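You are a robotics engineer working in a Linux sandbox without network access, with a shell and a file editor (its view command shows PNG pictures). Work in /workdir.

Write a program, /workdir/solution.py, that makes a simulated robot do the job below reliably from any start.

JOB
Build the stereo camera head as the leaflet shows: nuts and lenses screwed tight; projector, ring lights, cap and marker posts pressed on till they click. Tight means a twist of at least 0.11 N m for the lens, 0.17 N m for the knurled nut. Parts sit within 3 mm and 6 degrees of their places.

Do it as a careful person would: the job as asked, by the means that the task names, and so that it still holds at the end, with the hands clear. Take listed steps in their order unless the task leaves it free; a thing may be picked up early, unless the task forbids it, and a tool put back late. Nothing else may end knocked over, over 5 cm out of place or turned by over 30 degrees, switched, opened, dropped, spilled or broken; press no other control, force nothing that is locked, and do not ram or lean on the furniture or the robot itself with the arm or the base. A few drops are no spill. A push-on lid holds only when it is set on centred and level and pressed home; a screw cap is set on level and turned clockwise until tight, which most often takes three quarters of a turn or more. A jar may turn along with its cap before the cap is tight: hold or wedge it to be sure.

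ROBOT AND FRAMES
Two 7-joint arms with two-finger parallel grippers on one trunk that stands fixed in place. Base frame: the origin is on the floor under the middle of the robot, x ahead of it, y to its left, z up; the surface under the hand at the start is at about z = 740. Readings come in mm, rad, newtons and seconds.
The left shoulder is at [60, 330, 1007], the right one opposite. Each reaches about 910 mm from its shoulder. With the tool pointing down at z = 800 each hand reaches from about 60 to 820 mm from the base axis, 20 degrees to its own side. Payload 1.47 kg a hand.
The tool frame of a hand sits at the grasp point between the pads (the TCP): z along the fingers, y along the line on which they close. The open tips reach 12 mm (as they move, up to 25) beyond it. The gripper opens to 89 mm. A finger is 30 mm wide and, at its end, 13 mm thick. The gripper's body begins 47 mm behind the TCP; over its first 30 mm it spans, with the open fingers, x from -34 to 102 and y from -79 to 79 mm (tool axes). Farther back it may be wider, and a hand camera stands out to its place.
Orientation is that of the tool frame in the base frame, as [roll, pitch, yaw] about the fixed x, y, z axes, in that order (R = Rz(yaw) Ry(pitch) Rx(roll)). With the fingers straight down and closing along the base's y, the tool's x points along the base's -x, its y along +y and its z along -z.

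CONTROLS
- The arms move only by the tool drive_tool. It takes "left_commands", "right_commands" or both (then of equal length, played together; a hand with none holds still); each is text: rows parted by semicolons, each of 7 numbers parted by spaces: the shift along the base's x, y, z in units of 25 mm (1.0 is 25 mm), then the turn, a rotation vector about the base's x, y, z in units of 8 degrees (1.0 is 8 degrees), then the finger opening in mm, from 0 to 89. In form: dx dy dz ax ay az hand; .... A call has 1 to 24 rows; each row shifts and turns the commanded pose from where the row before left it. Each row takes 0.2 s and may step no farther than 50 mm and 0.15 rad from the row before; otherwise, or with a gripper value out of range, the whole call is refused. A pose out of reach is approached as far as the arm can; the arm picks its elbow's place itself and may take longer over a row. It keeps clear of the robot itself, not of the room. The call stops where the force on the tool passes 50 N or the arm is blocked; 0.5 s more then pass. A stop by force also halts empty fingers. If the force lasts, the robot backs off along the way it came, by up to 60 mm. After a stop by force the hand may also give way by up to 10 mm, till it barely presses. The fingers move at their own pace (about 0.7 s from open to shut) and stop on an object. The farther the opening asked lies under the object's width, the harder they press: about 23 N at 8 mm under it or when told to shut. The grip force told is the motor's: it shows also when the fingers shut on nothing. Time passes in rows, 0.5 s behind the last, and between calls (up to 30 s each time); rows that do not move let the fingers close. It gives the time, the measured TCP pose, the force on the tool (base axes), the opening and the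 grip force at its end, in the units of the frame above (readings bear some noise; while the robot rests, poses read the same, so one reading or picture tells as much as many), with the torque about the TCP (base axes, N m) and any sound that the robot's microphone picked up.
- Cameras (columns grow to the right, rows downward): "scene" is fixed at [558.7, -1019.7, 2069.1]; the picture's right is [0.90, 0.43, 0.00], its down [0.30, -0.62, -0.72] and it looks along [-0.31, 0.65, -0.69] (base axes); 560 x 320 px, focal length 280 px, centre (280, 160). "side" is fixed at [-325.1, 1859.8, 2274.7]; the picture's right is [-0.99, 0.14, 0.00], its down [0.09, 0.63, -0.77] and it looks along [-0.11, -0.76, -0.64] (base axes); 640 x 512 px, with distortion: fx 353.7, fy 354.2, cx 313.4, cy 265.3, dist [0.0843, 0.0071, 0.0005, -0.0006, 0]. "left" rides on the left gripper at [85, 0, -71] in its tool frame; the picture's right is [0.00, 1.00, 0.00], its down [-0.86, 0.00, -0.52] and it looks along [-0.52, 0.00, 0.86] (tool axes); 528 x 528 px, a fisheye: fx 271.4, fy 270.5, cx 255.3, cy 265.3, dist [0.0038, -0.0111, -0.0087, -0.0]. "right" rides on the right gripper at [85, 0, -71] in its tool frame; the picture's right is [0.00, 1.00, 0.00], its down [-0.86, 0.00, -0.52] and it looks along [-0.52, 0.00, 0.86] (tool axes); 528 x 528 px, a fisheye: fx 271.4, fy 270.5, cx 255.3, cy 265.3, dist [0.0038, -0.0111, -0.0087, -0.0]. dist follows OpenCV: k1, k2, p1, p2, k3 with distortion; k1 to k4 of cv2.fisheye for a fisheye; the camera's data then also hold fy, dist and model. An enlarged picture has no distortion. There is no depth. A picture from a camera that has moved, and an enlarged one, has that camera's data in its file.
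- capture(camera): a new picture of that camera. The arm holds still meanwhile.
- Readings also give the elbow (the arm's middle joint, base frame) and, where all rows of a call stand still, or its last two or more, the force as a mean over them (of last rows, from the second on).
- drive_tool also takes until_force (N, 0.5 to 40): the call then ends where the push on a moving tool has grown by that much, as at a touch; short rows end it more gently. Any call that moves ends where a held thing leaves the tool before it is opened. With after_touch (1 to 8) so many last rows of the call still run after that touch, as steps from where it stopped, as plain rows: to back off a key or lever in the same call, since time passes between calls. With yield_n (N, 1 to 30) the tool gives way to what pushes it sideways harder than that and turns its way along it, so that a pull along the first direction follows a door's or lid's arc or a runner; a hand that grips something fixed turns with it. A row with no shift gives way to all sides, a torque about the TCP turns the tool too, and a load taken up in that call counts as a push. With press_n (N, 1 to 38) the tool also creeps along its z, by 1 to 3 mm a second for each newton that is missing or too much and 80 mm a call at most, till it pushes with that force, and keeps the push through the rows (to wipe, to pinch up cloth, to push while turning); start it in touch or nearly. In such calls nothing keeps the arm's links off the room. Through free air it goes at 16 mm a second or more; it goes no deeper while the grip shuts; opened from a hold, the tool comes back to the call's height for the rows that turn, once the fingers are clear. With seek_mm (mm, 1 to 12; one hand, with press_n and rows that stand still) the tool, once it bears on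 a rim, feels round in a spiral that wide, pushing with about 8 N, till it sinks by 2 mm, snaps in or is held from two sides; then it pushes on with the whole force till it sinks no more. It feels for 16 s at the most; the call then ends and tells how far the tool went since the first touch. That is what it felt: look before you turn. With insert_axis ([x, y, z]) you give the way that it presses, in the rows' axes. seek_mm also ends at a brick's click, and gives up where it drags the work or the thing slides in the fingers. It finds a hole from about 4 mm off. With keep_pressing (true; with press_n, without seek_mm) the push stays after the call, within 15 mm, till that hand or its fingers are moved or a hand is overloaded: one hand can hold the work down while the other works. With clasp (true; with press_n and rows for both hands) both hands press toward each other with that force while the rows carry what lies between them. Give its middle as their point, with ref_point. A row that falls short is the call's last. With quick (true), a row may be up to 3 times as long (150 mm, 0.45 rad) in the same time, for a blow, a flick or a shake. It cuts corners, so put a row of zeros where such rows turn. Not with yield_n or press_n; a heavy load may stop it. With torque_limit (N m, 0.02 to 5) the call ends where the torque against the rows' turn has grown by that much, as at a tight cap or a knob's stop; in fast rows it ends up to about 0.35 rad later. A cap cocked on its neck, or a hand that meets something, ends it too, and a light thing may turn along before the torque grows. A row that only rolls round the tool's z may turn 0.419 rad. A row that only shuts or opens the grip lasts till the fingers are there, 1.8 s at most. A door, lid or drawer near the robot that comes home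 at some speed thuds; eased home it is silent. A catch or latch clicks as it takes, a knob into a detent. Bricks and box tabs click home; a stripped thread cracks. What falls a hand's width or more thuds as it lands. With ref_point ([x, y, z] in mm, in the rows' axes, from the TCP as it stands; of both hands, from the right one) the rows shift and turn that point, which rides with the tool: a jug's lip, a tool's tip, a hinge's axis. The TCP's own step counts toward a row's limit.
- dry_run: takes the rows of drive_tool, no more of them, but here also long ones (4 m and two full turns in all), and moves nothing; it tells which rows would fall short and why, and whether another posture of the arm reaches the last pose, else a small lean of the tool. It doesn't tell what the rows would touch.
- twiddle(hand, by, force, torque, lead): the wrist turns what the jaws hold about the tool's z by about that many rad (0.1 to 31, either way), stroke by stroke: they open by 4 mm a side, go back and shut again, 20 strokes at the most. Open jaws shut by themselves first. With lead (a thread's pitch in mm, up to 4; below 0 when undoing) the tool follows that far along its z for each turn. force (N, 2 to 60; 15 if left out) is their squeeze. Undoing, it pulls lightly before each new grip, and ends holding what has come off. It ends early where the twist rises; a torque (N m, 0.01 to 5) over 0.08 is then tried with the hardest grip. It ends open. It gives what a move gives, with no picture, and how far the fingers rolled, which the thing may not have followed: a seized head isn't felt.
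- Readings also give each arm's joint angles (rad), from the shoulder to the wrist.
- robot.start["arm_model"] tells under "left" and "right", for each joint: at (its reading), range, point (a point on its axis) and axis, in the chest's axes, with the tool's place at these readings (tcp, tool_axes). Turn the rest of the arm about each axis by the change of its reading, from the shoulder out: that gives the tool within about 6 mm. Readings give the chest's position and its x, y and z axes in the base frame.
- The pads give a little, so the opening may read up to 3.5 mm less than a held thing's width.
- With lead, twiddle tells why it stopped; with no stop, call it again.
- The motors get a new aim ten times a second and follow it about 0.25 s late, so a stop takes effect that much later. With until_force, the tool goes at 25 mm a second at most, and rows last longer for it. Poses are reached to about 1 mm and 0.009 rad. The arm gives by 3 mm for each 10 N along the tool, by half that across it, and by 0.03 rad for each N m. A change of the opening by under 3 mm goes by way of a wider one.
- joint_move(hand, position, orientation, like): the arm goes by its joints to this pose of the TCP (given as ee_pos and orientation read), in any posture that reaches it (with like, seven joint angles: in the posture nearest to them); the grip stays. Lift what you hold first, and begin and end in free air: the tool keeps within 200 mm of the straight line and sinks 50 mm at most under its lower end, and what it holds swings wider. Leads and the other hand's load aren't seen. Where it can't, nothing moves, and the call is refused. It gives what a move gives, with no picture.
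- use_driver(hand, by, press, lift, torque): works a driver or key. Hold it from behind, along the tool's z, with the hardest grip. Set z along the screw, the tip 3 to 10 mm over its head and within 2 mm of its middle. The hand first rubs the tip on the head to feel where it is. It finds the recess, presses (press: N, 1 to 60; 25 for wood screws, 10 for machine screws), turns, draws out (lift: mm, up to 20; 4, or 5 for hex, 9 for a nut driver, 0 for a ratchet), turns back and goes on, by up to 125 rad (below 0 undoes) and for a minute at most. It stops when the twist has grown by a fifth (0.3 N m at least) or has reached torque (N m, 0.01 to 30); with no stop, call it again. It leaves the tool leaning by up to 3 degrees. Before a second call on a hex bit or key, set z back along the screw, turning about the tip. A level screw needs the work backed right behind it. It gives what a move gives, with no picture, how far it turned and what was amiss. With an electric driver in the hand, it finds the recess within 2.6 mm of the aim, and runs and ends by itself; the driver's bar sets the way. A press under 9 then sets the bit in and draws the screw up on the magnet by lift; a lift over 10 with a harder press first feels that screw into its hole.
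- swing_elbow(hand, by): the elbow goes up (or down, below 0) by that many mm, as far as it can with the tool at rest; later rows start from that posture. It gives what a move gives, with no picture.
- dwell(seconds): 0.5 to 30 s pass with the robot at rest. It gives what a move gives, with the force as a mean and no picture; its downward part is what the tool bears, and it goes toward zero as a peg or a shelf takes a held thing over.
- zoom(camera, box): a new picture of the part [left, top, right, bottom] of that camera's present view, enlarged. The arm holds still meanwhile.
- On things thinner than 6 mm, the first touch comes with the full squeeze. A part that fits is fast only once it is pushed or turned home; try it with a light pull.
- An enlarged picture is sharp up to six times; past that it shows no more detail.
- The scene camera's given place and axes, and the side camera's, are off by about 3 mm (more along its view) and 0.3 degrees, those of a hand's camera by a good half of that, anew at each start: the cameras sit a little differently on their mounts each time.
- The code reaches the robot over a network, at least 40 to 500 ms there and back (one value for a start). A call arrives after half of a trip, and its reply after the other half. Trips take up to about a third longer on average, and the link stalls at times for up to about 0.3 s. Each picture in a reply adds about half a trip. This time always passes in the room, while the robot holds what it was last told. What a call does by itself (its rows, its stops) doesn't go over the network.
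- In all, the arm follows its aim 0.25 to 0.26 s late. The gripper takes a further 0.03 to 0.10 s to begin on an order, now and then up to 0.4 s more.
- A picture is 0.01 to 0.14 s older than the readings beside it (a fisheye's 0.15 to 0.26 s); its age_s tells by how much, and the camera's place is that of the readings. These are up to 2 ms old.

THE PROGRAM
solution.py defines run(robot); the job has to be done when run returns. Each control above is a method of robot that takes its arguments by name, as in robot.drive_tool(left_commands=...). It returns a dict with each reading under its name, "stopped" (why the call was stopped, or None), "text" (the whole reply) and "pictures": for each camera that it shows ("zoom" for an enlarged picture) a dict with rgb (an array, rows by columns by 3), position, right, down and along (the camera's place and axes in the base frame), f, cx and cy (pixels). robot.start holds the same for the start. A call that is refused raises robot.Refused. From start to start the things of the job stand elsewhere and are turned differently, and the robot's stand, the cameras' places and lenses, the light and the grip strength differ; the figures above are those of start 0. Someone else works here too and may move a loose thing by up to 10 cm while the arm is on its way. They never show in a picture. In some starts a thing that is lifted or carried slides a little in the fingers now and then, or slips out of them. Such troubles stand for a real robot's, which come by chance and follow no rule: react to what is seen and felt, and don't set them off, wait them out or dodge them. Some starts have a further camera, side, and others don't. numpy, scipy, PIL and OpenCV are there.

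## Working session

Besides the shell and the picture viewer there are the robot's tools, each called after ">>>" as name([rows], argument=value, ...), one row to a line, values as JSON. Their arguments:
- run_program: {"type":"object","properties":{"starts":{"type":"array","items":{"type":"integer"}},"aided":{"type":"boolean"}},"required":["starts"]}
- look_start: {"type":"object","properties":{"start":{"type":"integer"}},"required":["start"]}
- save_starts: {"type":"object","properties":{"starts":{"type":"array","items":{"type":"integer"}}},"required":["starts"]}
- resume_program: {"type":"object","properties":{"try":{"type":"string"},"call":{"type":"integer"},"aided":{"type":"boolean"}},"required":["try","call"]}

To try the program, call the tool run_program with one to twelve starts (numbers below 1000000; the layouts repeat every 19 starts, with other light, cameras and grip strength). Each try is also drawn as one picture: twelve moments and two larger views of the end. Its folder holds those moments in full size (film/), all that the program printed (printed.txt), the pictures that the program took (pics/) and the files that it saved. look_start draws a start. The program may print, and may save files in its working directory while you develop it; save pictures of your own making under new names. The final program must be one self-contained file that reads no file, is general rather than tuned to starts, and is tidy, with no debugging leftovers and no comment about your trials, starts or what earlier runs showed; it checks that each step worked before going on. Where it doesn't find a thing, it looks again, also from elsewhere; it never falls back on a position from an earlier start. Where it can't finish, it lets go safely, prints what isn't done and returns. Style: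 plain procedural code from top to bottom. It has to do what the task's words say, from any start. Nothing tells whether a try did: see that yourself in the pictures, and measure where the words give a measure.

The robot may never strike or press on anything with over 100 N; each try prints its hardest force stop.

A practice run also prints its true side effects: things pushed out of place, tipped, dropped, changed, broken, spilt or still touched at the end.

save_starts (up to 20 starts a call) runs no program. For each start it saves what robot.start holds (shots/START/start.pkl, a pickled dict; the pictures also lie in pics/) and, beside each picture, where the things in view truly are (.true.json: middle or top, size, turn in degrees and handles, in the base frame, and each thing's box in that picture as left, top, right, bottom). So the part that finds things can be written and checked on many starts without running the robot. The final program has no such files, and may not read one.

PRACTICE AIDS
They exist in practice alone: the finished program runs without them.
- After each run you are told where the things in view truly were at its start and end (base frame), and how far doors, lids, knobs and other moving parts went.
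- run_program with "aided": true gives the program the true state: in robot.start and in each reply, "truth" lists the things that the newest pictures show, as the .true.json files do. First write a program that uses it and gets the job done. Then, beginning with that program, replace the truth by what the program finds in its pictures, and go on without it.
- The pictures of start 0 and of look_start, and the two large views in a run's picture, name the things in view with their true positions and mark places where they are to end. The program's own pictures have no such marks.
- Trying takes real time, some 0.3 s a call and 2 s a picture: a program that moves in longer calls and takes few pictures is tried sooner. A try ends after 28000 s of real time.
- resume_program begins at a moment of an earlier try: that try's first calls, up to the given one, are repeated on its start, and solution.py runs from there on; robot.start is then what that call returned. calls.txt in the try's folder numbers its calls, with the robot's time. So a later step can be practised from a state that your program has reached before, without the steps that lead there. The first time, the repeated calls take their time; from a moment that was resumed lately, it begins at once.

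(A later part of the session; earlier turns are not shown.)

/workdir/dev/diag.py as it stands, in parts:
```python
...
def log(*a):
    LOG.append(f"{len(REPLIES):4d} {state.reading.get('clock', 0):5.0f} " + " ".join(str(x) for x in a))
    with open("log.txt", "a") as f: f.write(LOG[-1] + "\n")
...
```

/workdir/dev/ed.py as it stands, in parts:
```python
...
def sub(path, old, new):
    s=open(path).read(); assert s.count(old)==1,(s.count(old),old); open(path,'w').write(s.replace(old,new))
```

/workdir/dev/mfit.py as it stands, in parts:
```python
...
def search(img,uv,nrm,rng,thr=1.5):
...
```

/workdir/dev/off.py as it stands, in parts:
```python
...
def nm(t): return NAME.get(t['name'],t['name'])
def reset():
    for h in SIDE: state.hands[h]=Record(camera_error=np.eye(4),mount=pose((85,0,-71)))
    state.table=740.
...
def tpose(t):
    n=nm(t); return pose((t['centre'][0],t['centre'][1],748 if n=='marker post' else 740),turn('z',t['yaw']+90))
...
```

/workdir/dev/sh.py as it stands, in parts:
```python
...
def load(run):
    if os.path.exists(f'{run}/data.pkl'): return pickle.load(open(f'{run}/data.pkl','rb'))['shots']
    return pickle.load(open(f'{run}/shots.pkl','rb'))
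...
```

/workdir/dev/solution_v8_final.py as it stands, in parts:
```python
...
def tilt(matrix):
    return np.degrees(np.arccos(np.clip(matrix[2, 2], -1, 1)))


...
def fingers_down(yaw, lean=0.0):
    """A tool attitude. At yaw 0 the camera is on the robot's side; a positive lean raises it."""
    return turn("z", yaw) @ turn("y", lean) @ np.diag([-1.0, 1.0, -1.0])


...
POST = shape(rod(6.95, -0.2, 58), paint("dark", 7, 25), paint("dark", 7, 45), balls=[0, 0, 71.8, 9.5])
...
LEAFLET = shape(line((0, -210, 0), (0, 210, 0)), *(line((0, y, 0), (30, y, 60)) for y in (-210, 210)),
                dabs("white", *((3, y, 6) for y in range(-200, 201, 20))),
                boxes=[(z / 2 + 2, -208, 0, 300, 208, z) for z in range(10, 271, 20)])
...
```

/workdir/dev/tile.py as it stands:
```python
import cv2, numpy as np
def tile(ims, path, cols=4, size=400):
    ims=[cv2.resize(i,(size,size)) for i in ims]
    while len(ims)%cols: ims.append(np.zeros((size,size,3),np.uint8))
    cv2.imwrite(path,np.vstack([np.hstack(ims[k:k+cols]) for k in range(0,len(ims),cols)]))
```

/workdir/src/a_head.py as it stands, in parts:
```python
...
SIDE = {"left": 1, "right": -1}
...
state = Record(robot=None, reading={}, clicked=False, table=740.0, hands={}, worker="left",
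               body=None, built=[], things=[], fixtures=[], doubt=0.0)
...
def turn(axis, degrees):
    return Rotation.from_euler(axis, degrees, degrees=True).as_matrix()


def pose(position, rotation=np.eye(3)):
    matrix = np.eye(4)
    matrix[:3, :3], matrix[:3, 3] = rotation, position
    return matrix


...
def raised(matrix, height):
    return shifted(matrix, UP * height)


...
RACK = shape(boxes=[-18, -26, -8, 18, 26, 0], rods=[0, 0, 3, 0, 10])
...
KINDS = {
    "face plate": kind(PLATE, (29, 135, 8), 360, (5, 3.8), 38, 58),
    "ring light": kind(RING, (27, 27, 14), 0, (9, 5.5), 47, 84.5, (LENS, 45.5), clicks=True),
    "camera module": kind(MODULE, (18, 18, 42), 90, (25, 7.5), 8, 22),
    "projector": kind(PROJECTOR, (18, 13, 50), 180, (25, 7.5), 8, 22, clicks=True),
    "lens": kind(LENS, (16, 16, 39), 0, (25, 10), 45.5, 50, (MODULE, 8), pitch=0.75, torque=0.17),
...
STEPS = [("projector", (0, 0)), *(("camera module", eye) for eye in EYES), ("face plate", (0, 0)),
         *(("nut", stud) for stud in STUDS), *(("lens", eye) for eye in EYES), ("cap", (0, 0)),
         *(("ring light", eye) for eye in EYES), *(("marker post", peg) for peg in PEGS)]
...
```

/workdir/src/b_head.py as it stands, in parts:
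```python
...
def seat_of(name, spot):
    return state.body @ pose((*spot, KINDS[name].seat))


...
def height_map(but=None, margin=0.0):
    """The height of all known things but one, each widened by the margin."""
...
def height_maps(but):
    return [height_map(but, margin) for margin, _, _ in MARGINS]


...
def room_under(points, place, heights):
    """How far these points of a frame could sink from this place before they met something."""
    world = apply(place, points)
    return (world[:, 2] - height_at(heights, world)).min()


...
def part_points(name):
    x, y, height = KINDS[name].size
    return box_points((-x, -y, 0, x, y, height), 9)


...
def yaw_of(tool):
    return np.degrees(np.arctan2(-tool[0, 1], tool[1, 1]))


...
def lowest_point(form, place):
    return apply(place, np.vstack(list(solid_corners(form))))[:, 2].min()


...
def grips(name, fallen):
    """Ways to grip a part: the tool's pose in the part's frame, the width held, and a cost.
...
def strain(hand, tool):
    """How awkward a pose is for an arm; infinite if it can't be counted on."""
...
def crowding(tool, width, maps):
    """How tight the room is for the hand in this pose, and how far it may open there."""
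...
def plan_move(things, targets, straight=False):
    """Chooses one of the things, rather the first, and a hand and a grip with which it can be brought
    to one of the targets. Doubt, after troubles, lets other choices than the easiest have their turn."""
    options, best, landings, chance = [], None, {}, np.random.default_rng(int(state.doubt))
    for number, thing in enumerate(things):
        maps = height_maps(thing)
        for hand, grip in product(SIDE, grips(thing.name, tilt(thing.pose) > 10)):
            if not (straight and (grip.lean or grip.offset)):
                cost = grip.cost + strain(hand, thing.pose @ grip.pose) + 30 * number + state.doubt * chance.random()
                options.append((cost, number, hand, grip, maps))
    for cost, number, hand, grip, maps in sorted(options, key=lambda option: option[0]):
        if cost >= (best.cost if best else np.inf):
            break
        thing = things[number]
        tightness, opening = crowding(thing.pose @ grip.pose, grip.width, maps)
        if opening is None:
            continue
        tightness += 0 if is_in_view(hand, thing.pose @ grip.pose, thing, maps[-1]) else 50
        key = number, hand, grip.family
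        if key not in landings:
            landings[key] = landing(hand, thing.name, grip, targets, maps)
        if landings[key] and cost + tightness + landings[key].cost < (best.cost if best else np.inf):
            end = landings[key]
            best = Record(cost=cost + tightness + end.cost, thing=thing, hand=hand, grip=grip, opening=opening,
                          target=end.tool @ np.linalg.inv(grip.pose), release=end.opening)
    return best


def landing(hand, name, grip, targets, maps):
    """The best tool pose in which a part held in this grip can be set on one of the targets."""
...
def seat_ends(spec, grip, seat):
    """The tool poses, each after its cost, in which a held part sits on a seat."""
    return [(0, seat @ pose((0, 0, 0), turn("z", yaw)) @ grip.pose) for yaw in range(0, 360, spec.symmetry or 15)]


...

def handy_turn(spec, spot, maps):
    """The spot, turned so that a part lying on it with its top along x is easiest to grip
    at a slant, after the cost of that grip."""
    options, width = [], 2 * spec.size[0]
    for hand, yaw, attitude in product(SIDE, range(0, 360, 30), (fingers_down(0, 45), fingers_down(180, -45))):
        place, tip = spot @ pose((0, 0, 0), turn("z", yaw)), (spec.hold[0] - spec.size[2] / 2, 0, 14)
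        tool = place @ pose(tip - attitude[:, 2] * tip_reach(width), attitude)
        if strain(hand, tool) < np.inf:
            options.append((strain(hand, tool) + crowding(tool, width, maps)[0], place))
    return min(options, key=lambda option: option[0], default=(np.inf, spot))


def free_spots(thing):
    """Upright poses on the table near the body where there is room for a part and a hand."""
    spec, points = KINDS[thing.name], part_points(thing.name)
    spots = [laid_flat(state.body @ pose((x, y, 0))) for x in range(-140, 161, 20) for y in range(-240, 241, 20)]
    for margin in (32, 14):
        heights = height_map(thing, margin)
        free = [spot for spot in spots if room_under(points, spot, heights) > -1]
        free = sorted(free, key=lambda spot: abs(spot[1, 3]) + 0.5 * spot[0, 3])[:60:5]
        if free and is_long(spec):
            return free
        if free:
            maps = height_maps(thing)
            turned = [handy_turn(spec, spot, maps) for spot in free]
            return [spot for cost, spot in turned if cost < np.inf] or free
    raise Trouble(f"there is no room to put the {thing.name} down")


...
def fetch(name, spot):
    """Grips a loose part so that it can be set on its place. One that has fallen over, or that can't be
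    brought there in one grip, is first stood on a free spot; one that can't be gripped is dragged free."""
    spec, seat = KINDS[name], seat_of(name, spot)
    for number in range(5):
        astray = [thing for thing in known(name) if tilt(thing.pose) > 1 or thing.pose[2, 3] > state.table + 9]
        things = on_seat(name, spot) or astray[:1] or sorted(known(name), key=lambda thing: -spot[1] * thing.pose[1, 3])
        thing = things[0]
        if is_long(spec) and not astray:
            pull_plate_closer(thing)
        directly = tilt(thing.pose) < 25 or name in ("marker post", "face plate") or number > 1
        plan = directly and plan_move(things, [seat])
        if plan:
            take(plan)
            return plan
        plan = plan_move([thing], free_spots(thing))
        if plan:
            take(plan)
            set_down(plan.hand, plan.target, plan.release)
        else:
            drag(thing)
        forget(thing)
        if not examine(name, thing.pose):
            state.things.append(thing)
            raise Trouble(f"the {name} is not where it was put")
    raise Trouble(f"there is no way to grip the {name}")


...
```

```bash
cd /workdir; cat dev/off.py; sed -n 200,232p src/a_head.py; cat > dev/t62.py <<'EOF'
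exec(open('/workdir/dev/off.py').read())
reset(); state.reading={'chest position':[0,0,1007.]}
state.body=pose((491.4,-111.4,740),turn('z',-0.6)); state.built=STEPS[:-2]; state.fixtures=[(RACK,pose((360,y,748))) for y in (-50,-110,-170)]
spec=KINDS['marker post']
def lay(x,y,yaw):
    P=pose((x,y,0),turn('z',yaw)@turn('y',88)); return raised(P,740-lowest_point(spec.shape,P))
th=Record(name='marker post',pose=lay(551.4,-87.2,60),fast=False)
state.things=[th,Record(name='marker post',pose=pose((360,-50,748)))]
seat=seat_of('marker post',(-50,-110)); maps=height_maps(th)
print(seat[:3,3])
from collections import Counter
for hand in SIDE:
  for lean in np.arange(-75,76,7.5):
    out=[]
    for g in grips('marker post',True):
        if g.family[0]==0 and g.lean==lean and g.offset==0 and g.family[3]==0.65:
            e=landing(hand,'marker post',g,[seat],maps)
            ends=seat_ends(spec,g,seat)
            out=(sum(strain(hand,t)<np.inf for _,t in ends), sum(crowding(t,g.width,maps)[0]<np.inf for _,t in ends), e and round(e.cost), e and round(yaw_of(e.tool))); break
    print(hand,lean,out)
EOF
export OMP_NUM_THREADS=1 OPENBLAS_NUM_THREADS=1; python3 dev/t62.py
```

```text
import sys,pickle,time,glob; sys.path.insert(0,'/workdir/dev')
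exec(open('/workdir/src/a_head.py').read()+open('/workdir/src/b_head.py').read())
from tile import tile
NAME={"stereo head body":"body","dot projector":"projector","diffuser cap":"cap","knurled nut":"nut"}
def nm(t): return NAME.get(t['name'],t['name'])
def reset():
    for h in SIDE: state.hands[h]=Record(camera_error=np.eye(4),mount=pose((85,0,-71)))
    state.table=740.
def tool(s): return pose(s['pose'][0],Rotation.from_euler('xyz',s['pose'][1]).as_matrix())
def mk(s): return make_view(s['hand'],s['pic'],[(shape(boxes=hand_boxes(s['gap'])[:6]),tool(s))])
def data(r): return pickle.load(open(r+'/data.pkl','rb'))
def truths(D):
    T={}
    for t in D['start']['truth']+[t for s in D['shots'][:8] for t in s['truth']]:
        if nm(t) in KINDS: T[(nm(t),tuple(t['centre']))]=t
    return list(T.values())
def tpose(t):
    n=nm(t); return pose((t['centre'][0],t['centre'][1],748 if n=='marker post' else 740),turn('z',t['yaw']+90))
def draw(view,items,k=1):
    im=cv2.resize(np.clip(view.image[:,:,::-1],0,255).astype(np.uint8),None,fx=k,fy=k)
    for form,place in items:
        p,a,m,c=edge_misfits(view,form,place,0.7)
        for u,w in zip(project(view,p),c): cv2.circle(im,tuple(np.round(((u+.5)*k-.5)*16).astype(int)),20,(0,255,0) if w>.5 else (0,0,255),-1,cv2.LINE_AA,4)
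    return im
RUNS=[f'/workdir/runs/019_start{n}' for n in (4,6,7,8,9,10,11,12,15)]
def calibrated(r):
    D=data(r); V=[mk(s) for s in D['shots']]; T=truths(D); reset()
    tb=tpose([t for t in T if nm(t)=='body'][0])
    b=fit_cameras([V[i] for i in list(range(8))+[8,9,10,12,13,14]],shifted(tb,(1,-1,0)))
    return D,V,T,b,tb
np.set_printoptions(precision=2,suppress=True,linewidth=200)
    """size: half widths and height; symmetry: the turn after which it looks the same, 0 if round;
    hold: the height at which it is gripped and how far the fingertips reach past that;
    seat and rim: the height of its foot over the table when it is home and when it first
    meets its base; base: what it goes onto, and at which height that stands."""
    return Record(shape=form, size=size, symmetry=symmetry, hold=hold, seat=seat, rim=rim, base=base,
                  pitch=pitch, torque=torque, clicks=clicks)


KINDS = {
    "face plate": kind(PLATE, (29, 135, 8), 360, (5, 3.8), 38, 58),
    "ring light": kind(RING, (27, 27, 14), 0, (9, 5.5), 47, 84.5, (LENS, 45.5), clicks=True),
    "camera module": kind(MODULE, (18, 18, 42), 90, (25, 7.5), 8, 22),
    "projector": kind(PROJECTOR, (18, 13, 50), 180, (25, 7.5), 8, 22, clicks=True),
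    "lens": kind(LENS, (16, 16, 39), 0, (25, 10), 45.5, 50, (MODULE, 8), pitch=0.75, torque=0.17),
    "marker post": kind(POST, (9.5, 9.5, 81), 0, (71.8, 13), 8, 18.5, (PEG, 8), clicks=True),
    "cap": kind(CAP, (14.5, 14.5, 12.6), 0, (8, 5.5), 48.5, 58, (PROJECTOR, 8), clicks=True),
    "nut": kind(NUT, (12.4, 12.4, 17), 0, (11, 6.3), 46, 54, (STUD, 38), pitch=1.0, torque=0.25),
}

# The leaflet's steps: each part with its place on the body.
STEPS = [("projector", (0, 0)), *(("camera module", eye) for eye in EYES), ("face plate", (0, 0)),
         *(("nut", stud) for stud in STUDS), *(("lens", eye) for eye in EYES), ("cap", (0, 0)),
         *(("ring light", eye) for eye in EYES), *(("marker post", peg) for peg in PEGS)]


def is_long(spec):
    return spec.size[1] > 100


def tip_reach(gap):
    """How far the fingertips stand beyond the TCP at this opening."""
    return np.sqrt(56.3 ** 2 - ((gap - 17) / 2) ** 2) - 31.1

[ 440.25 -220.87  748.  ]
left -75.0 (0, 0, None, None)
left -67.5 (0, 12, None, None)
left -60.0 (0, 14, None, None)
left -52.5 (0, 18, None, None)
left -45.0 (0, 22, None, None)
left -37.5 (0, 22, None, None)
left -30.0 (0, 24, None, None)
left -22.5 (0, 24, None, None)
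left -15.0 (0, 24, None, None)
left -7.5 (0, 24, None, None)
left 0.0 (0, 24, None, None)
left 7.5 (0, 24, None, None)
left 15.0 (0, 24, None, None)
left 22.5 (0, 24, None, None)
left 30.0 (0, 24, None, None)
left 37.5 (0, 24, None, None)
left 45.0 (0, 24, None, None)
left 52.5 (0, 24, None, None)
left 60.0 (0, 15, None, None)
left 67.5 (0, 15, None, None)
left 75.0 (0, 14, None, None)
right -75.0 (0, 0, None, None)
right -67.5 (0, 12, None, None)
right -60.0 (np.int64(17), 14, 31, -46)
right -52.5 (np.int64(17), 18, 27, -46)
right -45.0 (np.int64(17), 22, 23, -91)
right -37.5 (np.int64(17), 22, 19, -91)
right -30.0 (np.int64(18), 24, 15, -106)
right -22.5 (np.int64(19), 24, 11, -106)
right -15.0 (np.int64(20), 24, 8, -106)
right -7.5 (np.int64(20), 24, 4, -106)
right 0.0 (np.int64(20), 24, 0, -121)
right 7.5 (np.int64(19), 24, 4, -121)
right 15.0 (np.int64(18), 24, 8, -121)
right 22.5 (np.int64(13), 24, 11, -121)
right 30.0 (np.int64(12), 24, 16, -106)
right 37.5 (np.int64(10), 24, 20, -106)
right 45.0 (np.int64(10), 24, 24, -106)
right 52.5 (np.int64(10), 24, 27, -106)
right 60.0 (np.int64(10), 15, 31, -106)
right 67.5 (0, 15, None, None)
right 75.0 (0, 14, None, None)
```

```bash
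cd /workdir; cat dev/ed.py; grep -n "free_spots\|handy_turn" src/*.py dev/diag.py; cat > /tmp/e.py <<'EOF'
exec(open('/workdir/dev/ed.py').read())
sub(B, '''def handy_turn(spec, spot, maps):
    """The spot, turned so that a part lying on it with its top along x is easiest to grip
    at a slant, after the cost of that grip."""
    options, width = [], 2 * spec.size[0]
    for hand, yaw, attitude in product(SIDE, range(0, 360, 30), (fingers_down(0, 45), fingers_down(180, -45))):
''', '''def handy_turn(spec, spot, maps, hands):
    """The spot, turned so that a part lying on it with its top along x is easiest to grip
    at a slant for one of these hands, after the cost of that grip."""
    options, width = [], 2 * spec.size[0]
    for hand, yaw, attitude in product(hands, range(0, 360, 30), (fingers_down(0, 45), fingers_down(180, -45))):
''')
sub(B, '''def free_spots(thing):
    """Upright poses on the table near the body where there is room for a part and a hand."""
    spec, points = KINDS[thing.name], part_points(thing.name)
''', '''def free_spots(thing, seat):
    """Upright poses on the table near the body where there is room for a part and a hand.
    A post can't be stood there, so it has to lie handy for a hand that reaches its seat."""
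    spec, points, maps = KINDS[thing.name], part_points(thing.name), height_maps(thing)
    slanted = [grip for grip in grips(thing.name, True) if grip.family[0] == 0 and abs(grip.lean) == 45]
    hands = [hand for hand in SIDE if spec.shape is not POST
             or any(landing(hand, thing.name, grip, [seat], maps) for grip in slanted)]
''')
sub(B, '''            maps = height_maps(thing)
            turned = [handy_turn(spec, spot, maps) for spot in free]
''', '''            turned = [handy_turn(spec, spot, maps, hands) for spot in free]
''')
sub(B, 'plan = plan_move([thing], free_spots(thing))', 'plan = plan_move([thing], free_spots(thing, seat))')
EOF
python3 /tmp/e.py
cat > dev/t63.py <<'EOF'
exec(open('/workdir/dev/off.py').read())
import multiprocessing as mp
L=pickle.load(open('/workdir/dev/layouts.pkl','rb'))
spec=KINDS['marker post']
def lay(x,y,yaw):
    P=pose((x,y,0),turn('z',yaw)@turn('y',88)); return raised(P,740-lowest_point(spec.shape,P))
def job(a):
    n,k,seed=a; rng=np.random.default_rng(seed)
    reset(); state.reading={'chest position':[0,0,1007.]}
    state.body=tpose([t for t in L[n] if nm(t)=='body'][0]); state.built=STEPS[:len(STEPS)-3+k]
    posts=[Record(name=nm(t),pose=tpose(t)) for t in L[n] if nm(t)=='marker post']
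    state.fixtures=[(RACK,pose(t.pose[:3,3])) for t in posts]
    state.fixtures.append((LEAFLET,{18:pose((706,-148,740),turn('z',-2)),1:pose((769,-86,740),turn('z',2))}.get(n,pose((900,0,740)))))
    th=posts[k]; state.things=posts[k:]; seat=seat_of(*STEPS[len(STEPS)-3+k]); t0=time.time()
    heights=height_map(th,4); home=th.pose[:2,3].copy()
    for _ in range(500):
        c=home if seed%2 else seat[:2,3]
        P=lay(*(c+rng.normal(0,60,2)),rng.uniform(0,360))
        if room_under(part_points('marker post'),P,heights)>-4: break
    th.pose=P; out=[f"body {state.body[:2,3].round()} post {P[:2,3].round()}"]; ok=False
    for r in range(4):
        direct=plan_move([th],[seat])
        if direct: out.append(f"direct {direct.hand[0]} c{direct.cost:.0f}"); ok=True; break
        p=plan_move([th],free_spots(th,seat))
        if not p: out.append('NONE'); break
        out.append(f"{p.hand[0]} c{p.cost:.0f} {p.grip.family[0]} ->{p.target[:2,3].round()} t{tilt(p.target):.0f}")
        th.pose=p.target
    return f"{'ok ' if ok else 'BAD'} {a} {time.time()-t0:.0f}s "+' | '.join(out)
if __name__=='__main__':
    s0=int(sys.argv[1])
    A=[(n,k,s0+n*3+k) for n in sorted(L) for k in range(3)]
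    with mp.Pool(2) as P:
        for r in P.imap(job,A): print(r,flush=True)
EOF
export OMP_NUM_THREADS=1 OPENBLAS_NUM_THREADS=1; time python3 dev/t63.py 0
```

```text
A,B,D='/workdir/src/a_head.py','/workdir/src/b_head.py','/workdir/dev/diag.py'
def sub(path, old, new):
    s=open(path).read(); assert s.count(old)==1,(s.count(old),old); open(path,'w').write(s.replace(old,new))
src/b_head.py:813:def handy_turn(spec, spot, maps):
src/b_head.py:825:def free_spots(thing):
src/b_head.py:837:            turned = [handy_turn(spec, spot, maps) for spot in free]
src/b_head.py:1094:        plan = plan_move([thing], free_spots(thing))
ok  (0, 0, 0) 21s body [595. -10.] post [651. -72.] | r c164 shaft ->[ 475. -130.] t90 | direct r c73
ok  (0, 1, 1) 10s body [595. -10.] post [382.  44.] | direct r c75
ok  (0, 2, 2) 6s body [595. -10.] post [399. 198.] | direct l c68
ok  (1, 0, 3) 8s body [545. -10.] post [376.  23.] | direct r c81
ok  (1, 1, 4) 6s body [545. -10.] post [ 535. -218.] | direct r c79
ok  (1, 2, 5) 6s body [545. -10.] post [ 362. -149.] | direct l c76
ok  (2, 0, 6) 23s body [ 495. -110.] post [608. -33.] | l c168 shaft ->[395.  90.] t90 | direct l c78
ok  (2, 1, 7) 7s body [ 495. -110.] post [323. -81.] | direct r c73
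ok  (2, 2, 8) 6s body [ 495. -110.] post [388.  44.] | direct l c71
ok  (3, 0, 9) 7s body [595.  40.] post [412. 115.] | direct l c70
ok  (3, 1, 10) 6s body [595.  40.] post [ 479. -114.] | direct r c69
ok  (3, 2, 11) 32s body [595.  40.] post [349.  74.] | l c162 0 ->[455. 140.] t90 | direct l c69
ok  (4, 0, 12) 5s body [445.  90.] post [495. 123.] | direct l c69
ok  (4, 1, 13) 6s body [445.  90.] post [420. -95.] | direct r c71
ok  (4, 2, 14) 7s body [445.  90.] post [220. 169.] | direct l c66
ok  (5, 0, 15) 6s body [495.  90.] post [274.  94.] | direct l c69
ok  (5, 1, 16) 8s body [495.  90.] post [403. -12.] | direct l c86
ok  (5, 2, 17) 8s body [495.  90.] post [284. -84.] | direct r c81
ok  (6, 0, 18) 4s body [495. -10.] post [715. -95.] | direct r c70
ok  (6, 1, 19) 23s body [495. -10.] post [323.  30.] | r c222 0 ->[635. -30.] t90 | direct r c69
ok  (6, 2, 20) 4s body [495. -10.] post [423. 162.] | direct l c69
ok  (7, 0, 21) 8s body [495.  90.] post [258.  56.] | direct r c83
ok  (7, 1, 22) 27s body [495.  90.] post [361. -92.] | r c167 shaft ->[395. -55.] t90 | direct r c72
ok  (7, 2, 23) 22s body [495.  90.] post [393.  43.] | l c187 shaft ->[635. -10.] t90 | direct l c68
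ok  (8, 0, 24) 5s body [545.  40.] post [631. -67.] | direct r c79
ok  (8, 1, 25) 6s body [545.  40.] post [273.  41.] | direct l c74
BAD (8, 2, 26) 9s body [545.  40.] post [589. 220.] | NONE
ok  (9, 0, 27) 26s body [545.  40.] post [345. 152.] | l c168 shaft ->[665.  60.] t90 | direct r c81
ok  (9, 1, 28) 6s body [545.  40.] post [423. -62.] | direct r c69
ok  (9, 2, 29) 6s body [545.  40.] post [371. -42.] | direct l c76
ok  (10, 0, 30) 22s body [445. -10.] post [589.   5.] | l c161 0 ->[305. 130.] t90 | direct l c75
ok  (10, 1, 31) 7s body [445. -10.] post [274.  30.] | direct r c74
ok  (10, 2, 32) 6s body [445. -10.] post [496. 119.] | direct l c71
ok  (11, 0, 33) 5s body [495.  40.] post [354. 137.] | direct l c71
ok  (11, 1, 34) 8s body [495.  40.] post [408. -33.] | direct l c89
ok  (11, 2, 35) 24s body [495.  40.] post [275. -23.] | r c166 shaft ->[ 355. -100.] t90 | direct r c77
ok  (12, 0, 36) 5s body [545.  40.] post [658.  56.] | direct l c77
ok  (12, 1, 37) 7s body [545.  40.] post [257. -52.] | direct r c75
ok  (12, 2, 38) 4s body [545.  40.] post [425. 194.] | direct l c69
ok  (13, 0, 39) 17s body [545.  40.] post [436. 214.] | l c167 shaft ->[445. 140.] t90 | direct l c73
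ok  (13, 1, 40) 4s body [545.  40.] post [ 426. -134.] | direct r c69
ok  (13, 2, 41) 6s body [545.  40.] post [332. -63.] | direct r c77
ok  (14, 0, 42) 5s body [545. -10.] post [ 613. -102.] | direct r c89
ok  (14, 1, 43) 25s body [545. -10.] post [ 355. -130.] | r c172 shaft ->[ 445. -150.] t90 | direct r c69
ok  (14, 2, 44) 24s body [545. -10.] post [464. 140.] | l c160 0 ->[405.  90.] t90 | direct l c69
BAD (15, 0, 45) 19s body [545.  40.] post [461.  91.] | NONE
ok  (15, 1, 46) 26s body [545.  40.] post [465.   3.] | l c183 shaft ->[405. 140.] t90 | direct l c75
ok  (15, 2, 47) 8s body [545.  40.] post [370. -14.] | direct r c80
ok  (16, 0, 48) 13s body [595. -10.] post [729. -30.] | l c233 0 ->[455. 130.] t90 | direct l c75
ok  (16, 1, 49) 7s body [595. -10.] post [ 425. -108.] | direct l c82
ok  (16, 2, 50) 6s body [595. -10.] post [462. 190.] | direct l c68
ok  (17, 0, 51) 8s body [595.  40.] post [425.  63.] | direct l c98
ok  (17, 1, 52) 14s body [595.  40.] post [ 624. -168.] | r c165 0 ->[ 555. -120.] t90 | direct r c71
ok  (17, 2, 53) 30s body [595.  40.] post [404. -88.] | r c159 0 ->[455. -60.] t90 | direct r c77
ok  (18, 0, 54) 19s body [ 495. -110.] post [ 650. -171.] | r c169 0 ->[595. -50.] t90 | direct l c79
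ok  (18, 1, 55) 7s body [ 495. -110.] post [274. -43.] | direct r c68
ok  (18, 2, 56) 5s body [ 495. -110.] post [489. 115.] | direct l c72
real	5m29.214s
user	10m36.875s
sys	0m0.903s
```

```bash
cd /workdir; cat > dev/t64.py <<'EOF'
exec(open('/workdir/dev/t63.py').read().split("if __name__")[0])
def job2(a):
    x,y,yaw=a
    reset(); state.reading={'chest position':[0,0,1007.]}
    state.body=pose((491.4,-111.4,740),turn('z',-0.6)); state.built=STEPS[:-2]; state.fixtures=[(RACK,pose((360,y,748))) for y in (-50,-110,-170)]
    th=Record(name='marker post',pose=lay(x,y,yaw),fast=False)
    state.things=[th,Record(name='marker post',pose=pose((360,-50,748)))]
    seat=seat_of('marker post',(-50,-110)); out=[]; ok=False
    for r in range(4):
        direct=plan_move([th],[seat])
        if direct: out.append(f"direct {direct.hand[0]} c{direct.cost:.0f}"); ok=True; break
        p=plan_move([th],free_spots(th,seat))
        if not p: out.append('NONE'); break
        out.append(f"{p.hand[0]} c{p.cost:.0f} {p.grip.family[0]} ->{p.target[:2,3].round()} t{tilt(p.target):.0f}")
        th.pose=p.target
    return f"{ok} {a} "+' | '.join(out)
with mp.Pool(2) as P:
    for r in P.imap(job2,[(551,-87,60),(354,89,90),(333,75,58),(560,-200,10),(420,150,120),(600,100,0),(300,-250,200),(560,0,90)]): print(r,flush=True)
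EOF
export OMP_NUM_THREADS=1 OPENBLAS_NUM_THREADS=1; time python3 dev/t64.py; grep -n "==\|back off" runs/037_start402/log.txt | cut -c1-200
```

```text
True (551, -87, 60) r c166 0 ->[388.   9.] t90 | direct r c75
True (354, 89, 90) l c160 0 ->[488.  68.] t90 | direct r c78
True (333, 75, 58) l c161 0 ->[488.  68.] t90 | direct r c78
True (560, -200, 10) r c165 0 ->[388.   9.] t90 | direct r c75
True (420, 150, 120) l c160 0 ->[488.  68.] t90 | direct r c78
True (600, 100, 0) l c161 0 ->[334. 165.] t90 | direct r c74
True (300, -250, 200) r c161 0 ->[633.  48.] t90 | direct r c68
True (560, 0, 90) l c160 0 ->[488.  68.] t90 | direct r c78
3:   4    10 == projector (0, 0)
23:  55   148 == camera module (0, -64)
40:  77   192 == camera module (0, 64)
57:  99   222 == face plate (0, 0)
77: 127   281 == nut (8, -120.3)
103: 177   457 == nut (8, 120.3)
247: 296   590 !! back off  the nut is not where it was put score 0.28 [([593.0, 206.0, 748.0], 0), ([590.0, -90.0, 795.0], 0)]
273: 364   757 == lens (0, -64)
297: 405   837 == lens (0, 64)
325: 455   932 == cap (0, 0)
343: 481   971 == ring light (0, -64)
360: 503  1002 == ring light (0, 64)
377: 526  1033 == marker post (50, -30)
395: 549  1066 == marker post (-50, -110)
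411: 570  1091 == marker post (-50, 100)
real	1m51.426s
user	3m22.512s
sys	0m0.481s
```

```bash
cd /workdir; sed -n 103,135p runs/037_start402/log.txt | cut -c1-200; echo ...; sed -n 215,273p runs/037_start402/log.txt | cut -c1-200
```

```text
 177   457 == nut (8, 120.3)
 177   457 plan ('left', 1, (0.0, 0.0, 0.0, 1.0), 'tilt', 0, 0, 'at', array([727.2, 263.5, 740. ]), 'yaw', 120, '->', 103, 41, 41)
 182   470   thing 0.77 moved [0.8 0.4 0. ] true-est [ 1.   0.2 -0.5] yaw -154.0 tilt 0
 184   472   thing 0.74 moved [0.  0.9 0. ] true-est [ 1.  -0.8 -0.5] yaw -154.0 tilt 0
 192   480   load 0.75 slid [-0.6 -0.3 -0.5] [-0.3 -2.   0. ] true-est [ 0.8 -0.6  0.4] yaw -171.0 tilt 0
 192   480   body 0.69 moved [ 0.2 -0.5  0. ] -1.77 true-est [0.  0.7 0. ] yaw -92.0 tilt 0
 192   480   seat 0.64 shift [-0.6 -0.5]
 193   483      rel [-4.8 -1.4 11.5] 0.3  {'until_force': 6}
 194   484     drive {'until_force': 3} {'stopped': 'the force on the tool changed by as much as was asked'} [595.2, 145.6, 822.5] F [0.8, 0.3, 0.6] gap 24.7
 194   484      rel [-4.4 -1.2  6.9] 0.3 stop {'until_force': 3}
 195   485      rel [-0.2  0.9 11.5] 0.4  {'until_force': 6}
 196   486      rel [-0.3 -0.5 11.2] 0.3  {'until_force': 6}
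 197   488     drive {'until_force': 3} {'stopped': 'the force on the tool changed by as much as was asked'} [599.9, 146.3, 822.5] F [-0.2, 0.0, 0.7] gap 24.7
 197   488      rel [ 0.2 -0.7  6.9] 0.4 stop {'until_force': 3}
 198   489      rel [-0.1  0.2 11.1] 0.3  {'until_force': 6}
 199   491     drive {'until_force': 3} {'stopped': 'the force on the tool changed by as much as was asked'} [599.5, 146.8, 822.6] F [0.1, 0.0, 1.0] gap 24.2
 199   491      rel [-0.2  0.1  7. ] 0.4 stop {'until_force': 3}
 200   492      rel [ 1.1  1.1 11.2] 0.3  {'until_force': 6}
 201   493     drive {'until_force': 3} {'stopped': 'the force on the tool changed by as much as was asked'} [599.8, 147.9, 822.5] F [0.0, -1.2, -1.3] gap 24.2
 201   493      rel [-0.1  1.1  6.9] 0.3 stop {'until_force': 3}
 202   494      rel [ 1.3  1.4 12.2] 0.3  {'until_force': 6}
 203   495      rel [ 1.4  1.5 12.3] 0.3  {'until_force': 6}
 204   496      rel [ 0.3  2.4 12.3] 0.3  {'until_force': 6}
 205   497     drive {'until_force': 3} {'stopped': 'the force on the tool changed by as much as was asked'} [600.0, 148.7, 823.1] F [0.0, 0.6, 0.9] gap 24.2
 205   497      rel [0.5 1.9 7.5] 0.4 stop {'until_force': 3}
 206   499      rel [-1.5  0.  12. ] 0.3  {'until_force': 6}
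 207   500     drive {'until_force': 3} {'stopped': 'the force on the tool changed by as much as was asked'} [598.6, 146.4, 824.5] F [0.1, 0.3, 0.7] gap 24.2
 207   500      rel [-1.1 -0.5  8.9] 0.2 stop {'until_force': 3}
 208   501      rel [-1.9 -0.2 11.2] 0.5  {'until_force': 6}
 209   502      rel [-2.  -0.1 11.1] 0.5  {'until_force': 6}
 210   503      rel [-0.8 -1.  11.3] 0.4  {'until_force': 6}
 211   504     drive {'until_force': 3} {'stopped': 'the force on the tool changed by as much as was asked'} [598.6, 146.0, 824.5] F [0.1, -0.5, 0.0] gap 24.2
 211   504      rel [-1.  -0.7  8.9] 0.3 stop {'until_force': 3}
...
 271   566      rel [-0.4  0.9  9.9] 0.3  {'until_force': 6}
 272   566      rel [-0.4  0.8  9.9] 0.3  {'until_force': 6}
 273   567      rel [ 0.1  0.6 10. ] 0.2  {'until_force': 6}
 274   568     drive {'until_force': 3} {'stopped': 'the force on the tool changed by as much as was asked'} [600.3, 146.7, 827.9] F [0.1, 0.3, -1.4] gap 23.6
 274   568      rel [ 0.3  0.6 10.1] 0.2 stop {'until_force': 3}
 275   569      rel [ 0.3  0.5 10.1] 0.3  {'until_force': 6}
 276   570      rel [ 2.1 -0.6 12.2] 0.3  {'until_force': 6}
 277   571      rel [ 1.3 -2.4 12.2] 0.2  {'until_force': 6}
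 278   572     drive {'until_force': 3} {'stopped': 'the force on the tool changed by as much as was asked'} [601.6, 144.6, 829.7] F [-0.1, -0.1, 1.3] gap 23.6
 278   572      rel [ 1.4 -1.7 11.9] 0.2 stop {'until_force': 3}
 278   572   entered False
 282   574   load 0.71 slid [-0.3 -0.2 -1.4] [-1.   0.9  0. ] true-est [ 0.7  3.2 -2.9] yaw 175.0 tilt 3
 282   574   body 0.68 moved [0.7 1.  0. ] -2.03 true-est [-1.1  0.6  0. ] yaw -92.0 tilt 0
 282   574   seat 0.3 shift [0. 0.]
 283   576      rel [-4.  -0.4 12.5] 0.2  {'until_force': 6}
 284   578     drive {'until_force': 3} {'stopped': 'the force on the tool changed by as much as was asked'} [597.9, 147.0, 830.6] F [-0.2, 0.2, -0.3] gap 23.6
 284   578      rel [-3.8 -0.7 11.4] 0.1 stop {'until_force': 3}
 285   579      rel [-0.3 -0.6 11.2] 0.1  {'until_force': 6}
 286   580     drive {'until_force': 3} {'stopped': 'the force on the tool changed by as much as was asked'} [601.3, 147.2, 830.3] F [0.2, 0.1, 0.6] gap 23.6
 286   580      rel [-0.3 -0.4 11.1] 0.1 stop {'until_force': 3}
 287   581      rel [-0.7  0.1 11.5] 0.3  {'until_force': 6}
 288   582     drive {'until_force': 3} {'stopped': 'the force on the tool changed by as much as was asked'} [601.5, 147.8, 830.4] F [-0.3, 0.1, -0.3] gap 23.6
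 288   582      rel [-0.2 -0.1 11.2] 0.3 stop {'until_force': 3}
 289   583      rel [ 0.4  0.7 11.3] 0.3  {'until_force': 6}
 290   584      rel [ 0.6  1.1 11.3] 0.4  {'until_force': 6}
 291   585     drive {'until_force': 3} {'stopped': 'the force on the tool changed by as much as was asked'} [603.4, 148.3, 830.2] F [-0.3, 0.4, 0.5] gap 23.6
 291   585      rel [ 1.7  0.9 11. ] 0.5 stop {'until_force': 3}
 292   586      rel [-0.2  2.  11. ] 0.3  {'until_force': 6}
 293   587     drive {'until_force': 3} {'stopped': 'the force on the tool changed by as much as was asked'} [601.3, 150.0, 830.0] F [-0.2, 0.5, 0.7] gap 23.6
 293   587      rel [-0.4  2.1 10.8] 0.3 stop {'until_force': 3}
 293   587   entered True
 296   590   body 0.65 moved [ 0.2 -2.   0. ] -1.8 true-est [-0.9  0.4  0. ] yaw -92.0 tilt 0
 296   590 !! back off  the nut is not where it was put score 0.28 [([593.0, 206.0, 748.0], 0), ([590.0, -90.0, 795.0], 0)]
 317   636   examined nut 0.78 [592.6 205.6 748.5] tilt 0 true-est [ 0.4  0.4 -0.5] yaw 142.0 tilt 0 cpu 12
 317   636 stock [('ring', [649, 305], 0), ('ring', [536, -367], 0), ('lens', [765, -224], 0), ('lens', [549, 234], 0), ('mark', [459, -20], 0), ('mark', [458, 40], 0), ('mark', [459, 100], 0), ('cap'
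 317   636 plan ('left', 7, (0.0, 0.0, 0.0, 1.0), 'tilt', 0, 0, 'at', array([592.6, 205.6, 740. ]), 'yaw', 105, '->', 103, 37, 41)
 320   655   thing 0.8 moved [-0.3  0.6  0. ] true-est [ 0.8 -0.2 -0.5] yaw 142.0 tilt 0
 322   657   thing 0.76 moved [-0.1 -0.   0. ] true-est [ 0.8 -0.2 -0.5] yaw 142.0 tilt 0
 330   664   load 0.77 slid [-0.4 -0.3  1. ] [-0.9 -1.5  0. ] true-est [ 1.3  0.3 -0.7] yaw 139.0 tilt 0
 330   664   body 0.68 moved [ 0.9 -0.6 -0. ] -2.37 true-est [-0.6  0.3  0. ] yaw -92.0 tilt 0
 330   664   seat 0.44 shift [-0.4 -0.6]
 331   666      rel [-3.8 -0.8 11.8] 0.2  {'until_force': 6}
 332   668     drive {'until_force': 3} {'stopped': 'the force on the tool changed by as much as was asked'} [597.3, 147.6, 823.1] F [-0.6, 1.1, 0.7] gap 23.7
 332   668      rel [-4.  -1.3  8.7] 0.2 stop {'until_force': 3}
 333   669      rel [-0.2  0.3 11.4] 0.2  {'until_force': 6}
 334   671     drive {'until_force': 3} {'stopped': 'the force on the tool changed by as much as was asked'} [600.9, 149.4, 821.9] F [-0.2, 0.1, 0.0] gap 24.0
 334   671      rel [-0.4  0.5  7.5] 0.1 stop {'until_force': 3}
 334   671   entered True
 337   673   body 0.66 moved [ 0.6 -0.6  0. ] -2.03 true-est [-0.8  0.4  0. ] yaw -92.0 tilt 0
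 337   673   inspect 0.75 height 5.4 off [-0.2 -0. ] true-est [0.1 0.5 0.3] yaw 139.0 tilt 0
 337   673 plan ('left', 0, (0.0, 0.0, 0.0, 1.0), 'tilt', 0, 0, 'at', array([599.9, 149.5, 792.2]), 'yaw', 118, '->', 118, 41, 41)
 339   675   thing 0.7 moved [-0.9 -0.3  0. ] true-est [1.  0.8 0.3] yaw 139.0 tilt 0
 341   677   thing 0.69 moved [-0.3  0.4  0. ] true-est [1.3 0.5 0.3] yaw 139.0 tilt 0
 360   742     drive {'torque_limit': 0.1375} {'stopped': 'the torque grew by the amount asked'} [598.3, 149.4, 816.2] F [0.1, 1.3, 0.0] gap 24.0
 361   754     twidd {'by': 4, 'lead': 1.0, 'torque': 0.25} {'stopped': 'the twist at the wrist rose to the torque asked for', 'fingers rolled': '0.035', 'strokes': '2'} [598.6, 149.4, 815.4] F [0.2, 
 361   754   tight True calls 16
 364   757   body 0.72 moved [-0.3 -0.2  0. ] -1.09 true-est [-1.5  0.6  0. ] yaw -92.0 tilt 0
 364   757   inspect 0.66 height -1.2 off [ 0. -0.] true-est [ 1.2 -0.5  1.1] yaw 119.0 tilt 0
 364   757 == lens (0, -64)
```

```bash
cd /workdir; cat > dev/t65.py <<'EOF'
import glob,re
rows=[]
for f in sorted(glob.glob('/workdir/runs/0[23]*/log.txt')):
    if int(f.split('/')[-2][:3])<26: continue
    part=None; seq=[]; pend=None
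    for l in open(f):
        m=re.search(r'== (\w+)',l)
        if m: part=m.group(1)
        if part not in('nut','lens'): continue
        if ' seat ' in l or ' load ' in l: seq=[]
        m=re.search(r"rel \[\s*(\S+)\s+(\S+)\s+(\S+?)\s*\] (\S+) (stop)?\s*\{'until_force': 3\}",l)
        if m: seq.append(tuple(float(x) for x in m.groups()[:3]))
        if 'entered' in l:
            pend=[f.split('/')[-2],part,'True' in l,seq,None]; rows.append(pend); seq=[]
        elif pend and pend[4] is None and ('inspect' in l or 'back off' in l):
            pend[4]=re.sub(r'\s+',' ',l[11:60]).strip()
import numpy as np
for part in('nut','lens'):
    R=[r for r in rows if r[1]==part and r[3]]
    two=[r for r in R if len(r[3])==2 and r[2]]
    d=np.array([r[3][0][2]-r[3][1][2] for r in two])
    print(part,len(R),'two-touch',len(two),'diff pct',np.percentile(d,[0,5,25,50,75,95,100]).round(1),'ref',np.percentile([r[3][0][2] for r in two],[0,5,50,95,100]).round(1),'in',np.percentile([r[3][1][2] for r in two],[0,5,50,95,100]).round(1))
    for r in R:
        if len(r[3])!=2 or not r[2] or 'back off' in str(r[4]) or 'None' in str(r[4]): print('  ',r[0],r[2],[s[2] for s in r[3]],r[4])
EOF
python3 dev/t65.py
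```

```text
nut 123 two-touch 110 diff pct [0.6 0.7 1.  1.1 1.2 1.3 1.4] ref [ 6.4  6.9  8.   9.4 10.4] in [5.4 6.  7.  8.3 9.5]
   027_start190 True [7.9, 8.8, 6.9] inspect 0.71 height 5.4 off [0.2 0. ] true-est
   027_start193 True [8.3, 8.5, 7.2] inspect 0.73 height 6.9 off [-0.1 0. ] true-es
   032_start306 True [6.6, 6.3, 5.4] inspect 0.74 height 6.8 off [-0.1 0. ] -
   032_start311 True [9.3, 9.3, 7.9] inspect 0.78 height 5.8 off [-0.1 -0.1] -
   034_start306 True [7.0, 6.5, 6.4] !! back off injected fault score 0.59 [([447.0,
   034_start309 True [8.2, 7.4] !! back off injected fault score 0.35 [([469.0,
   034_start309 True [7.5, 7.0, 6.6] inspect 0.72 height 7.3 off [-0. 0.] true-est
   037_start402 False [6.9, 6.9, 7.0, 6.9, 7.5, 8.9, 8.9, 9.0, 9.9] None
   037_start402 False [9.9, 9.3, 9.7, 10.1, 10.3, 11.5, 11.2, 11.0, 11.0] None
   037_start402 False [10.3, 10.4, 9.6, 9.9, 9.8, 9.9, 9.9, 10.1, 11.9] None
   037_start402 True [11.4, 11.1, 11.2, 11.0, 10.8] !! back off the nut is not where it was put scor
   037_start406 True [7.6, 8.4, 6.5] inspect 0.71 height 6.2 off [0.1 0.1] true-est
   037_start407 False [8.1, 8.9, 7.9, 8.3, 9.1, 10.2, 10.7, 10.6, 10.3] None
   037_start407 False [8.3, 8.0, 8.9, 9.8, 10.8, 10.7, 10.6, 10.8, 10.8] None
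lens 115 two-touch 113 diff pct [2.  2.1 2.2 2.4 2.6 2.7 2.9] ref [3.9 4.4 5.  5.5 6.3] in [1.3 2.  2.5 3.2 3.8]
   027_start207 True [4.4, 4.3, 2.0] inspect 0.72 height 1.9 off [ 0.2 -0. ] true-es
   031_start198 False [5.1, 5.5, 5.0, 7.5, 4.9, 5.1, 4.9, 7.4, 7.5] None
   034_start306 True [5.4, 2.8] !! back off injected fault score 0.77 [([439.0,
   034_start309 True [4.9, 2.3] !! back off injected fault score 0.78 [([394.0,
```

```bash
cd /workdir; sed -n 136,215p runs/037_start402/log.txt | grep -v "until_force': 6\|drive {" | cut -c1-160; echo; n=$(grep -n "entered False" runs/037_start407/log.txt | head -1 | cut -d: -f1); sed -n "$((n-45)),$((n+75))p" runs/037_start407/log.txt | grep -v "until_force': 6\|drive {" | cut -c1-160
```

```text
 213   506      rel [-1.7  0.8  9. ] 0.4 stop {'until_force': 3}
 217   510      rel [ 1.8 -2.1  9.9] 0.1 stop {'until_force': 3}
 217   510   entered False
 221   512   load 0.75 slid [ 0.2 -0.8 -0.8] [-4.3 -0.6 -0. ] true-est [ 0.3  2.5 -2.2] yaw 175.0 tilt 4
 221   512   body 0.69 moved [ 1.4 -0.2  0. ] -2.02 true-est [-0.4 -0.1  0. ] yaw -92.0 tilt 0
 221   512   seat 0.66 shift [-0.9 -0.8]
 223   516      rel [-4.1 -1.7  9.9] 0.0 stop {'until_force': 3}
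 227   520      rel [ 0.2 -0.7  9.3] 0.0 stop {'until_force': 3}
 230   523      rel [-0.1  0.2  9.7] 0.0 stop {'until_force': 3}
 232   526      rel [ 1.   0.7 10.1] 0.4 stop {'until_force': 3}
 235   529      rel [ 0.4  0.8 10.3] 0.5 stop {'until_force': 3}
 237   531      rel [-1.1  1.  11.5] 0.3 stop {'until_force': 3}
 241   535      rel [-1.5  0.4 11.2] 0.1 stop {'until_force': 3}
 243   537      rel [-1.4 -0.5 11. ] 0.6 stop {'until_force': 3}
 247   541      rel [-0.3 -0.7 11. ] 0.3 stop {'until_force': 3}
 247   541   entered False
 251   543   load 0.75 slid [-0.2  0.1 -1.5] [0.4 0.6 0. ] true-est [ 0.3  2.9 -2.2] yaw 175.0 tilt 3
 251   543   body 0.68 moved [-1.1  1.3  0. ] -1.78 true-est [-0.3  0.6  0. ] yaw -92.0 tilt 0
 251   543   seat 0.7 shift [-0.5 -0.9]
 254   548      rel [-4.6 -1.1 10.3] 0.1 stop {'until_force': 3}
 256   550      rel [ 0.2  0.2 10.4] 0.0 stop {'until_force': 3}
 258   552      rel [ 0.6 -1.3  9.6] 0.2 stop {'until_force': 3}
 262   556      rel [0.9 0.1 9.9] 0.1 stop {'until_force': 3}
 264   558      rel [0.  0.7 9.8] 0.2 stop {'until_force': 3}
 266   561      rel [-1.6  1.2  9.9] 0.2 stop {'until_force': 3}
 270   565      rel [-0.4  0.8  9.9] 0.1 stop {'until_force': 3}

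 128   261   pushed True
 131   264   body 0.84 moved [-0.5 -0.4  0. ] 1.31 true-est [ 1.2 -0.6  0. ] yaw -89.0 tilt 0
 131   264   inspect 0.95 height 0.6 off [-0.   0.1] true-est [ 0.3  0.3 -0.6] yaw -89.0 tilt 0
 131   264 == nut (8, -120.3)
 131   264 plan ('right', 0, (0.0, 0.0, 0.0, 1.0), 'tilt', 0, 0, 'at', array([ 450.3, -162.5,  740. ]), 'yaw', -105, '->', -104, 41, 41)
 135   271   thing 0.8 moved [ 0.8 -1.   0. ] true-est [-0.1  0.5 -0.5] yaw 88.0 tilt 0
 137   273   thing 0.78 moved [-0.2 -0.6  0. ] true-est [ 0.1  1.1 -0.5] yaw 88.0 tilt 0
 145   281   load 0.75 slid [ 0.2 -0.4  0.7] [-1.8 -0.1 -0. ] true-est [-0.1  1.2  0.2] yaw 90.0 tilt 1
 145   281   body 0.81 moved [ 0.2 -0.   0. ] 1.55 true-est [ 1.  -0.6  0. ] yaw -89.0 tilt 0
 145   281   seat 0.65 shift [ 0.4 -0.4]
 147   284      rel [ 4.9 -0.2  8.1] 0.3 stop {'until_force': 3}
 149   287      rel [ 0.2 -0.1  8.9] 0.4 stop {'until_force': 3}
 151   289      rel [0.  0.3 7.9] 0.3 stop {'until_force': 3}
 155   293      rel [1.3 1.5 8.3] 0.3 stop {'until_force': 3}
 158   296      rel [-0.3  1.6  9.1] 0.3 stop {'until_force': 3}
 160   299      rel [-0.3  0.9 10.2] 0.3 stop {'until_force': 3}
 164   302      rel [-2.  -0.7 10.7] 0.2 stop {'until_force': 3}
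 168   306      rel [-1.7 -0.7 10.6] 0.3 stop {'until_force': 3}
 171   309      rel [ 0.9 -0.5 10.3] 0.3 stop {'until_force': 3}
 171   309   entered False
 175   310   load 0.79 slid [-0.3  0.4 -1.4] [2.  0.2 0. ] true-est [-0.3 -0.4 -2.4] yaw 77.0 tilt 3
 175   310   body 0.81 moved [ 0.9 -1.   0. ] 1.01 true-est [ 0.1 -0.6  0. ] yaw -89.0 tilt 0
 175   310   seat 0.6 shift [0.6 0.3]
 179   315      rel [ 4.4 -0.7  9.6] 0.3 stop {'until_force': 3}
 181   318      rel [0.4 0.1 8.6] 0.2 stop {'until_force': 3}
 181   318   entered True
 184   320   body 0.77 moved [-1.  -0.7  0. ] 1.85 true-est [ 0.7 -0.   0. ] yaw -89.0 tilt 0
 184   320   inspect 0.75 height 7.5 off [-0.  0.] true-est [-0.1 -0.  -2.5] yaw 76.0 tilt 0
 184   320 plan ('right', 0, (0.0, 0.0, 0.0, 1.0), 'tilt', 0, 0, 'at', array([552.1, -79. , 795. ]), 'yaw', -104, '->', -88, 41, 41)
 186   322   thing 0.83 moved [-0.2  1.   0. ] true-est [ 0.1 -1.1 -2.5] yaw 76.0 tilt 0
 188   324   thing 0.83 moved [0.2 0.  0. ] true-est [-0.  -1.1 -2.5] yaw 76.0 tilt 0
 208   398     twidd {'by': 4, 'lead': 1.0, 'torque': 0.25} {'stopped': 'the twist at the wrist rose to the torque asked for', 'fingers rolled': '0.035', 'strok
 208   398   tight True calls 16
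 211   401   body 0.78 moved [-0.7  0.6  0. ] 1.86 true-est [ 1.4 -0.6  0. ] yaw -89.0 tilt 0
 211   401   inspect 0.73 height 1.2 off [-0. -0.] true-est [-0.4 -0.6 -1.6] yaw 57.0 tilt 0
 211   401 == nut (8, 120.3)
 211   401 plan ('left', 1, (0.0, 0.0, 0.0, 1.0), 'tilt', 0, 0, 'at', array([526.6, 351.5, 740. ]), 'yaw', 105, '->', 107, 41, 41)
 215   408   thing 0.82 moved [0.3 1.  0. ] true-est [-1.9 -0.4 -0.5] yaw -87.0 tilt 0
 217   410   thing 0.79 moved [-0.5 -0.1  0. ] true-est [-1.4 -0.3 -0.5] yaw -87.0 tilt 0
 225   418   load 0.73 slid [2.  0.3 0.9] [-0.9 -2.5 -0. ] true-est [-0.9 -0.7 -0.9] yaw -86.0 tilt 1
 225   418   body 0.8 moved [ 1.3 -0.5  0. ] 0.96 true-est [ 0.2 -0.1  0. ] yaw -89.0 tilt 0
 225   418   seat 0.63 shift [ 0.2 -0.1]
 227   422      rel [-3.3 -1.8  8.3] 0.2 stop {'until_force': 3}
 229   424      rel [-0.6  0.9  8. ] 0.2 stop {'until_force': 3}
 231   426      rel [-0.4  0.3  8.9] 0.4 stop {'until_force': 3}
 234   430      rel [1.5 0.5 9.8] 0.2 stop {'until_force': 3}
 236   432      rel [ 0.1  1.2 10.8] 0.2 stop {'until_force': 3}
 239   435      rel [-0.8  1.3 10.7] 0.3 stop {'until_force': 3}
 243   438      rel [-1.6  0.7 10.6] 0.1 stop {'until_force': 3}
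 247   442      rel [-0.1  0.2 10.8] 0.4 stop {'until_force': 3}
 251   446      rel [ 0.8  0.1 10.8] 0.1 stop {'until_force': 3}
 251   446   entered False
 255   448   load 0.75 slid [ 0.1  0.  -3.3] [ 0.5 -1.6  0. ] true-est [-2.  -0.4 -0.9] yaw -74.0 tilt 2
 255   448   body 0.8 moved [1.5 0.4 0. ] 1.47 true-est [-1.4 -0.5  0. ] yaw -89.0 tilt 0
 255   448   seat 0.3 shift [0. 0.]
 257   451      rel [-3.5 -1.5  8.4] 0.2 stop {'until_force': 3}
 259   453      rel [-0.3  0.1  7.5] 0.2 stop {'until_force': 3}
 259   453   entered True
```

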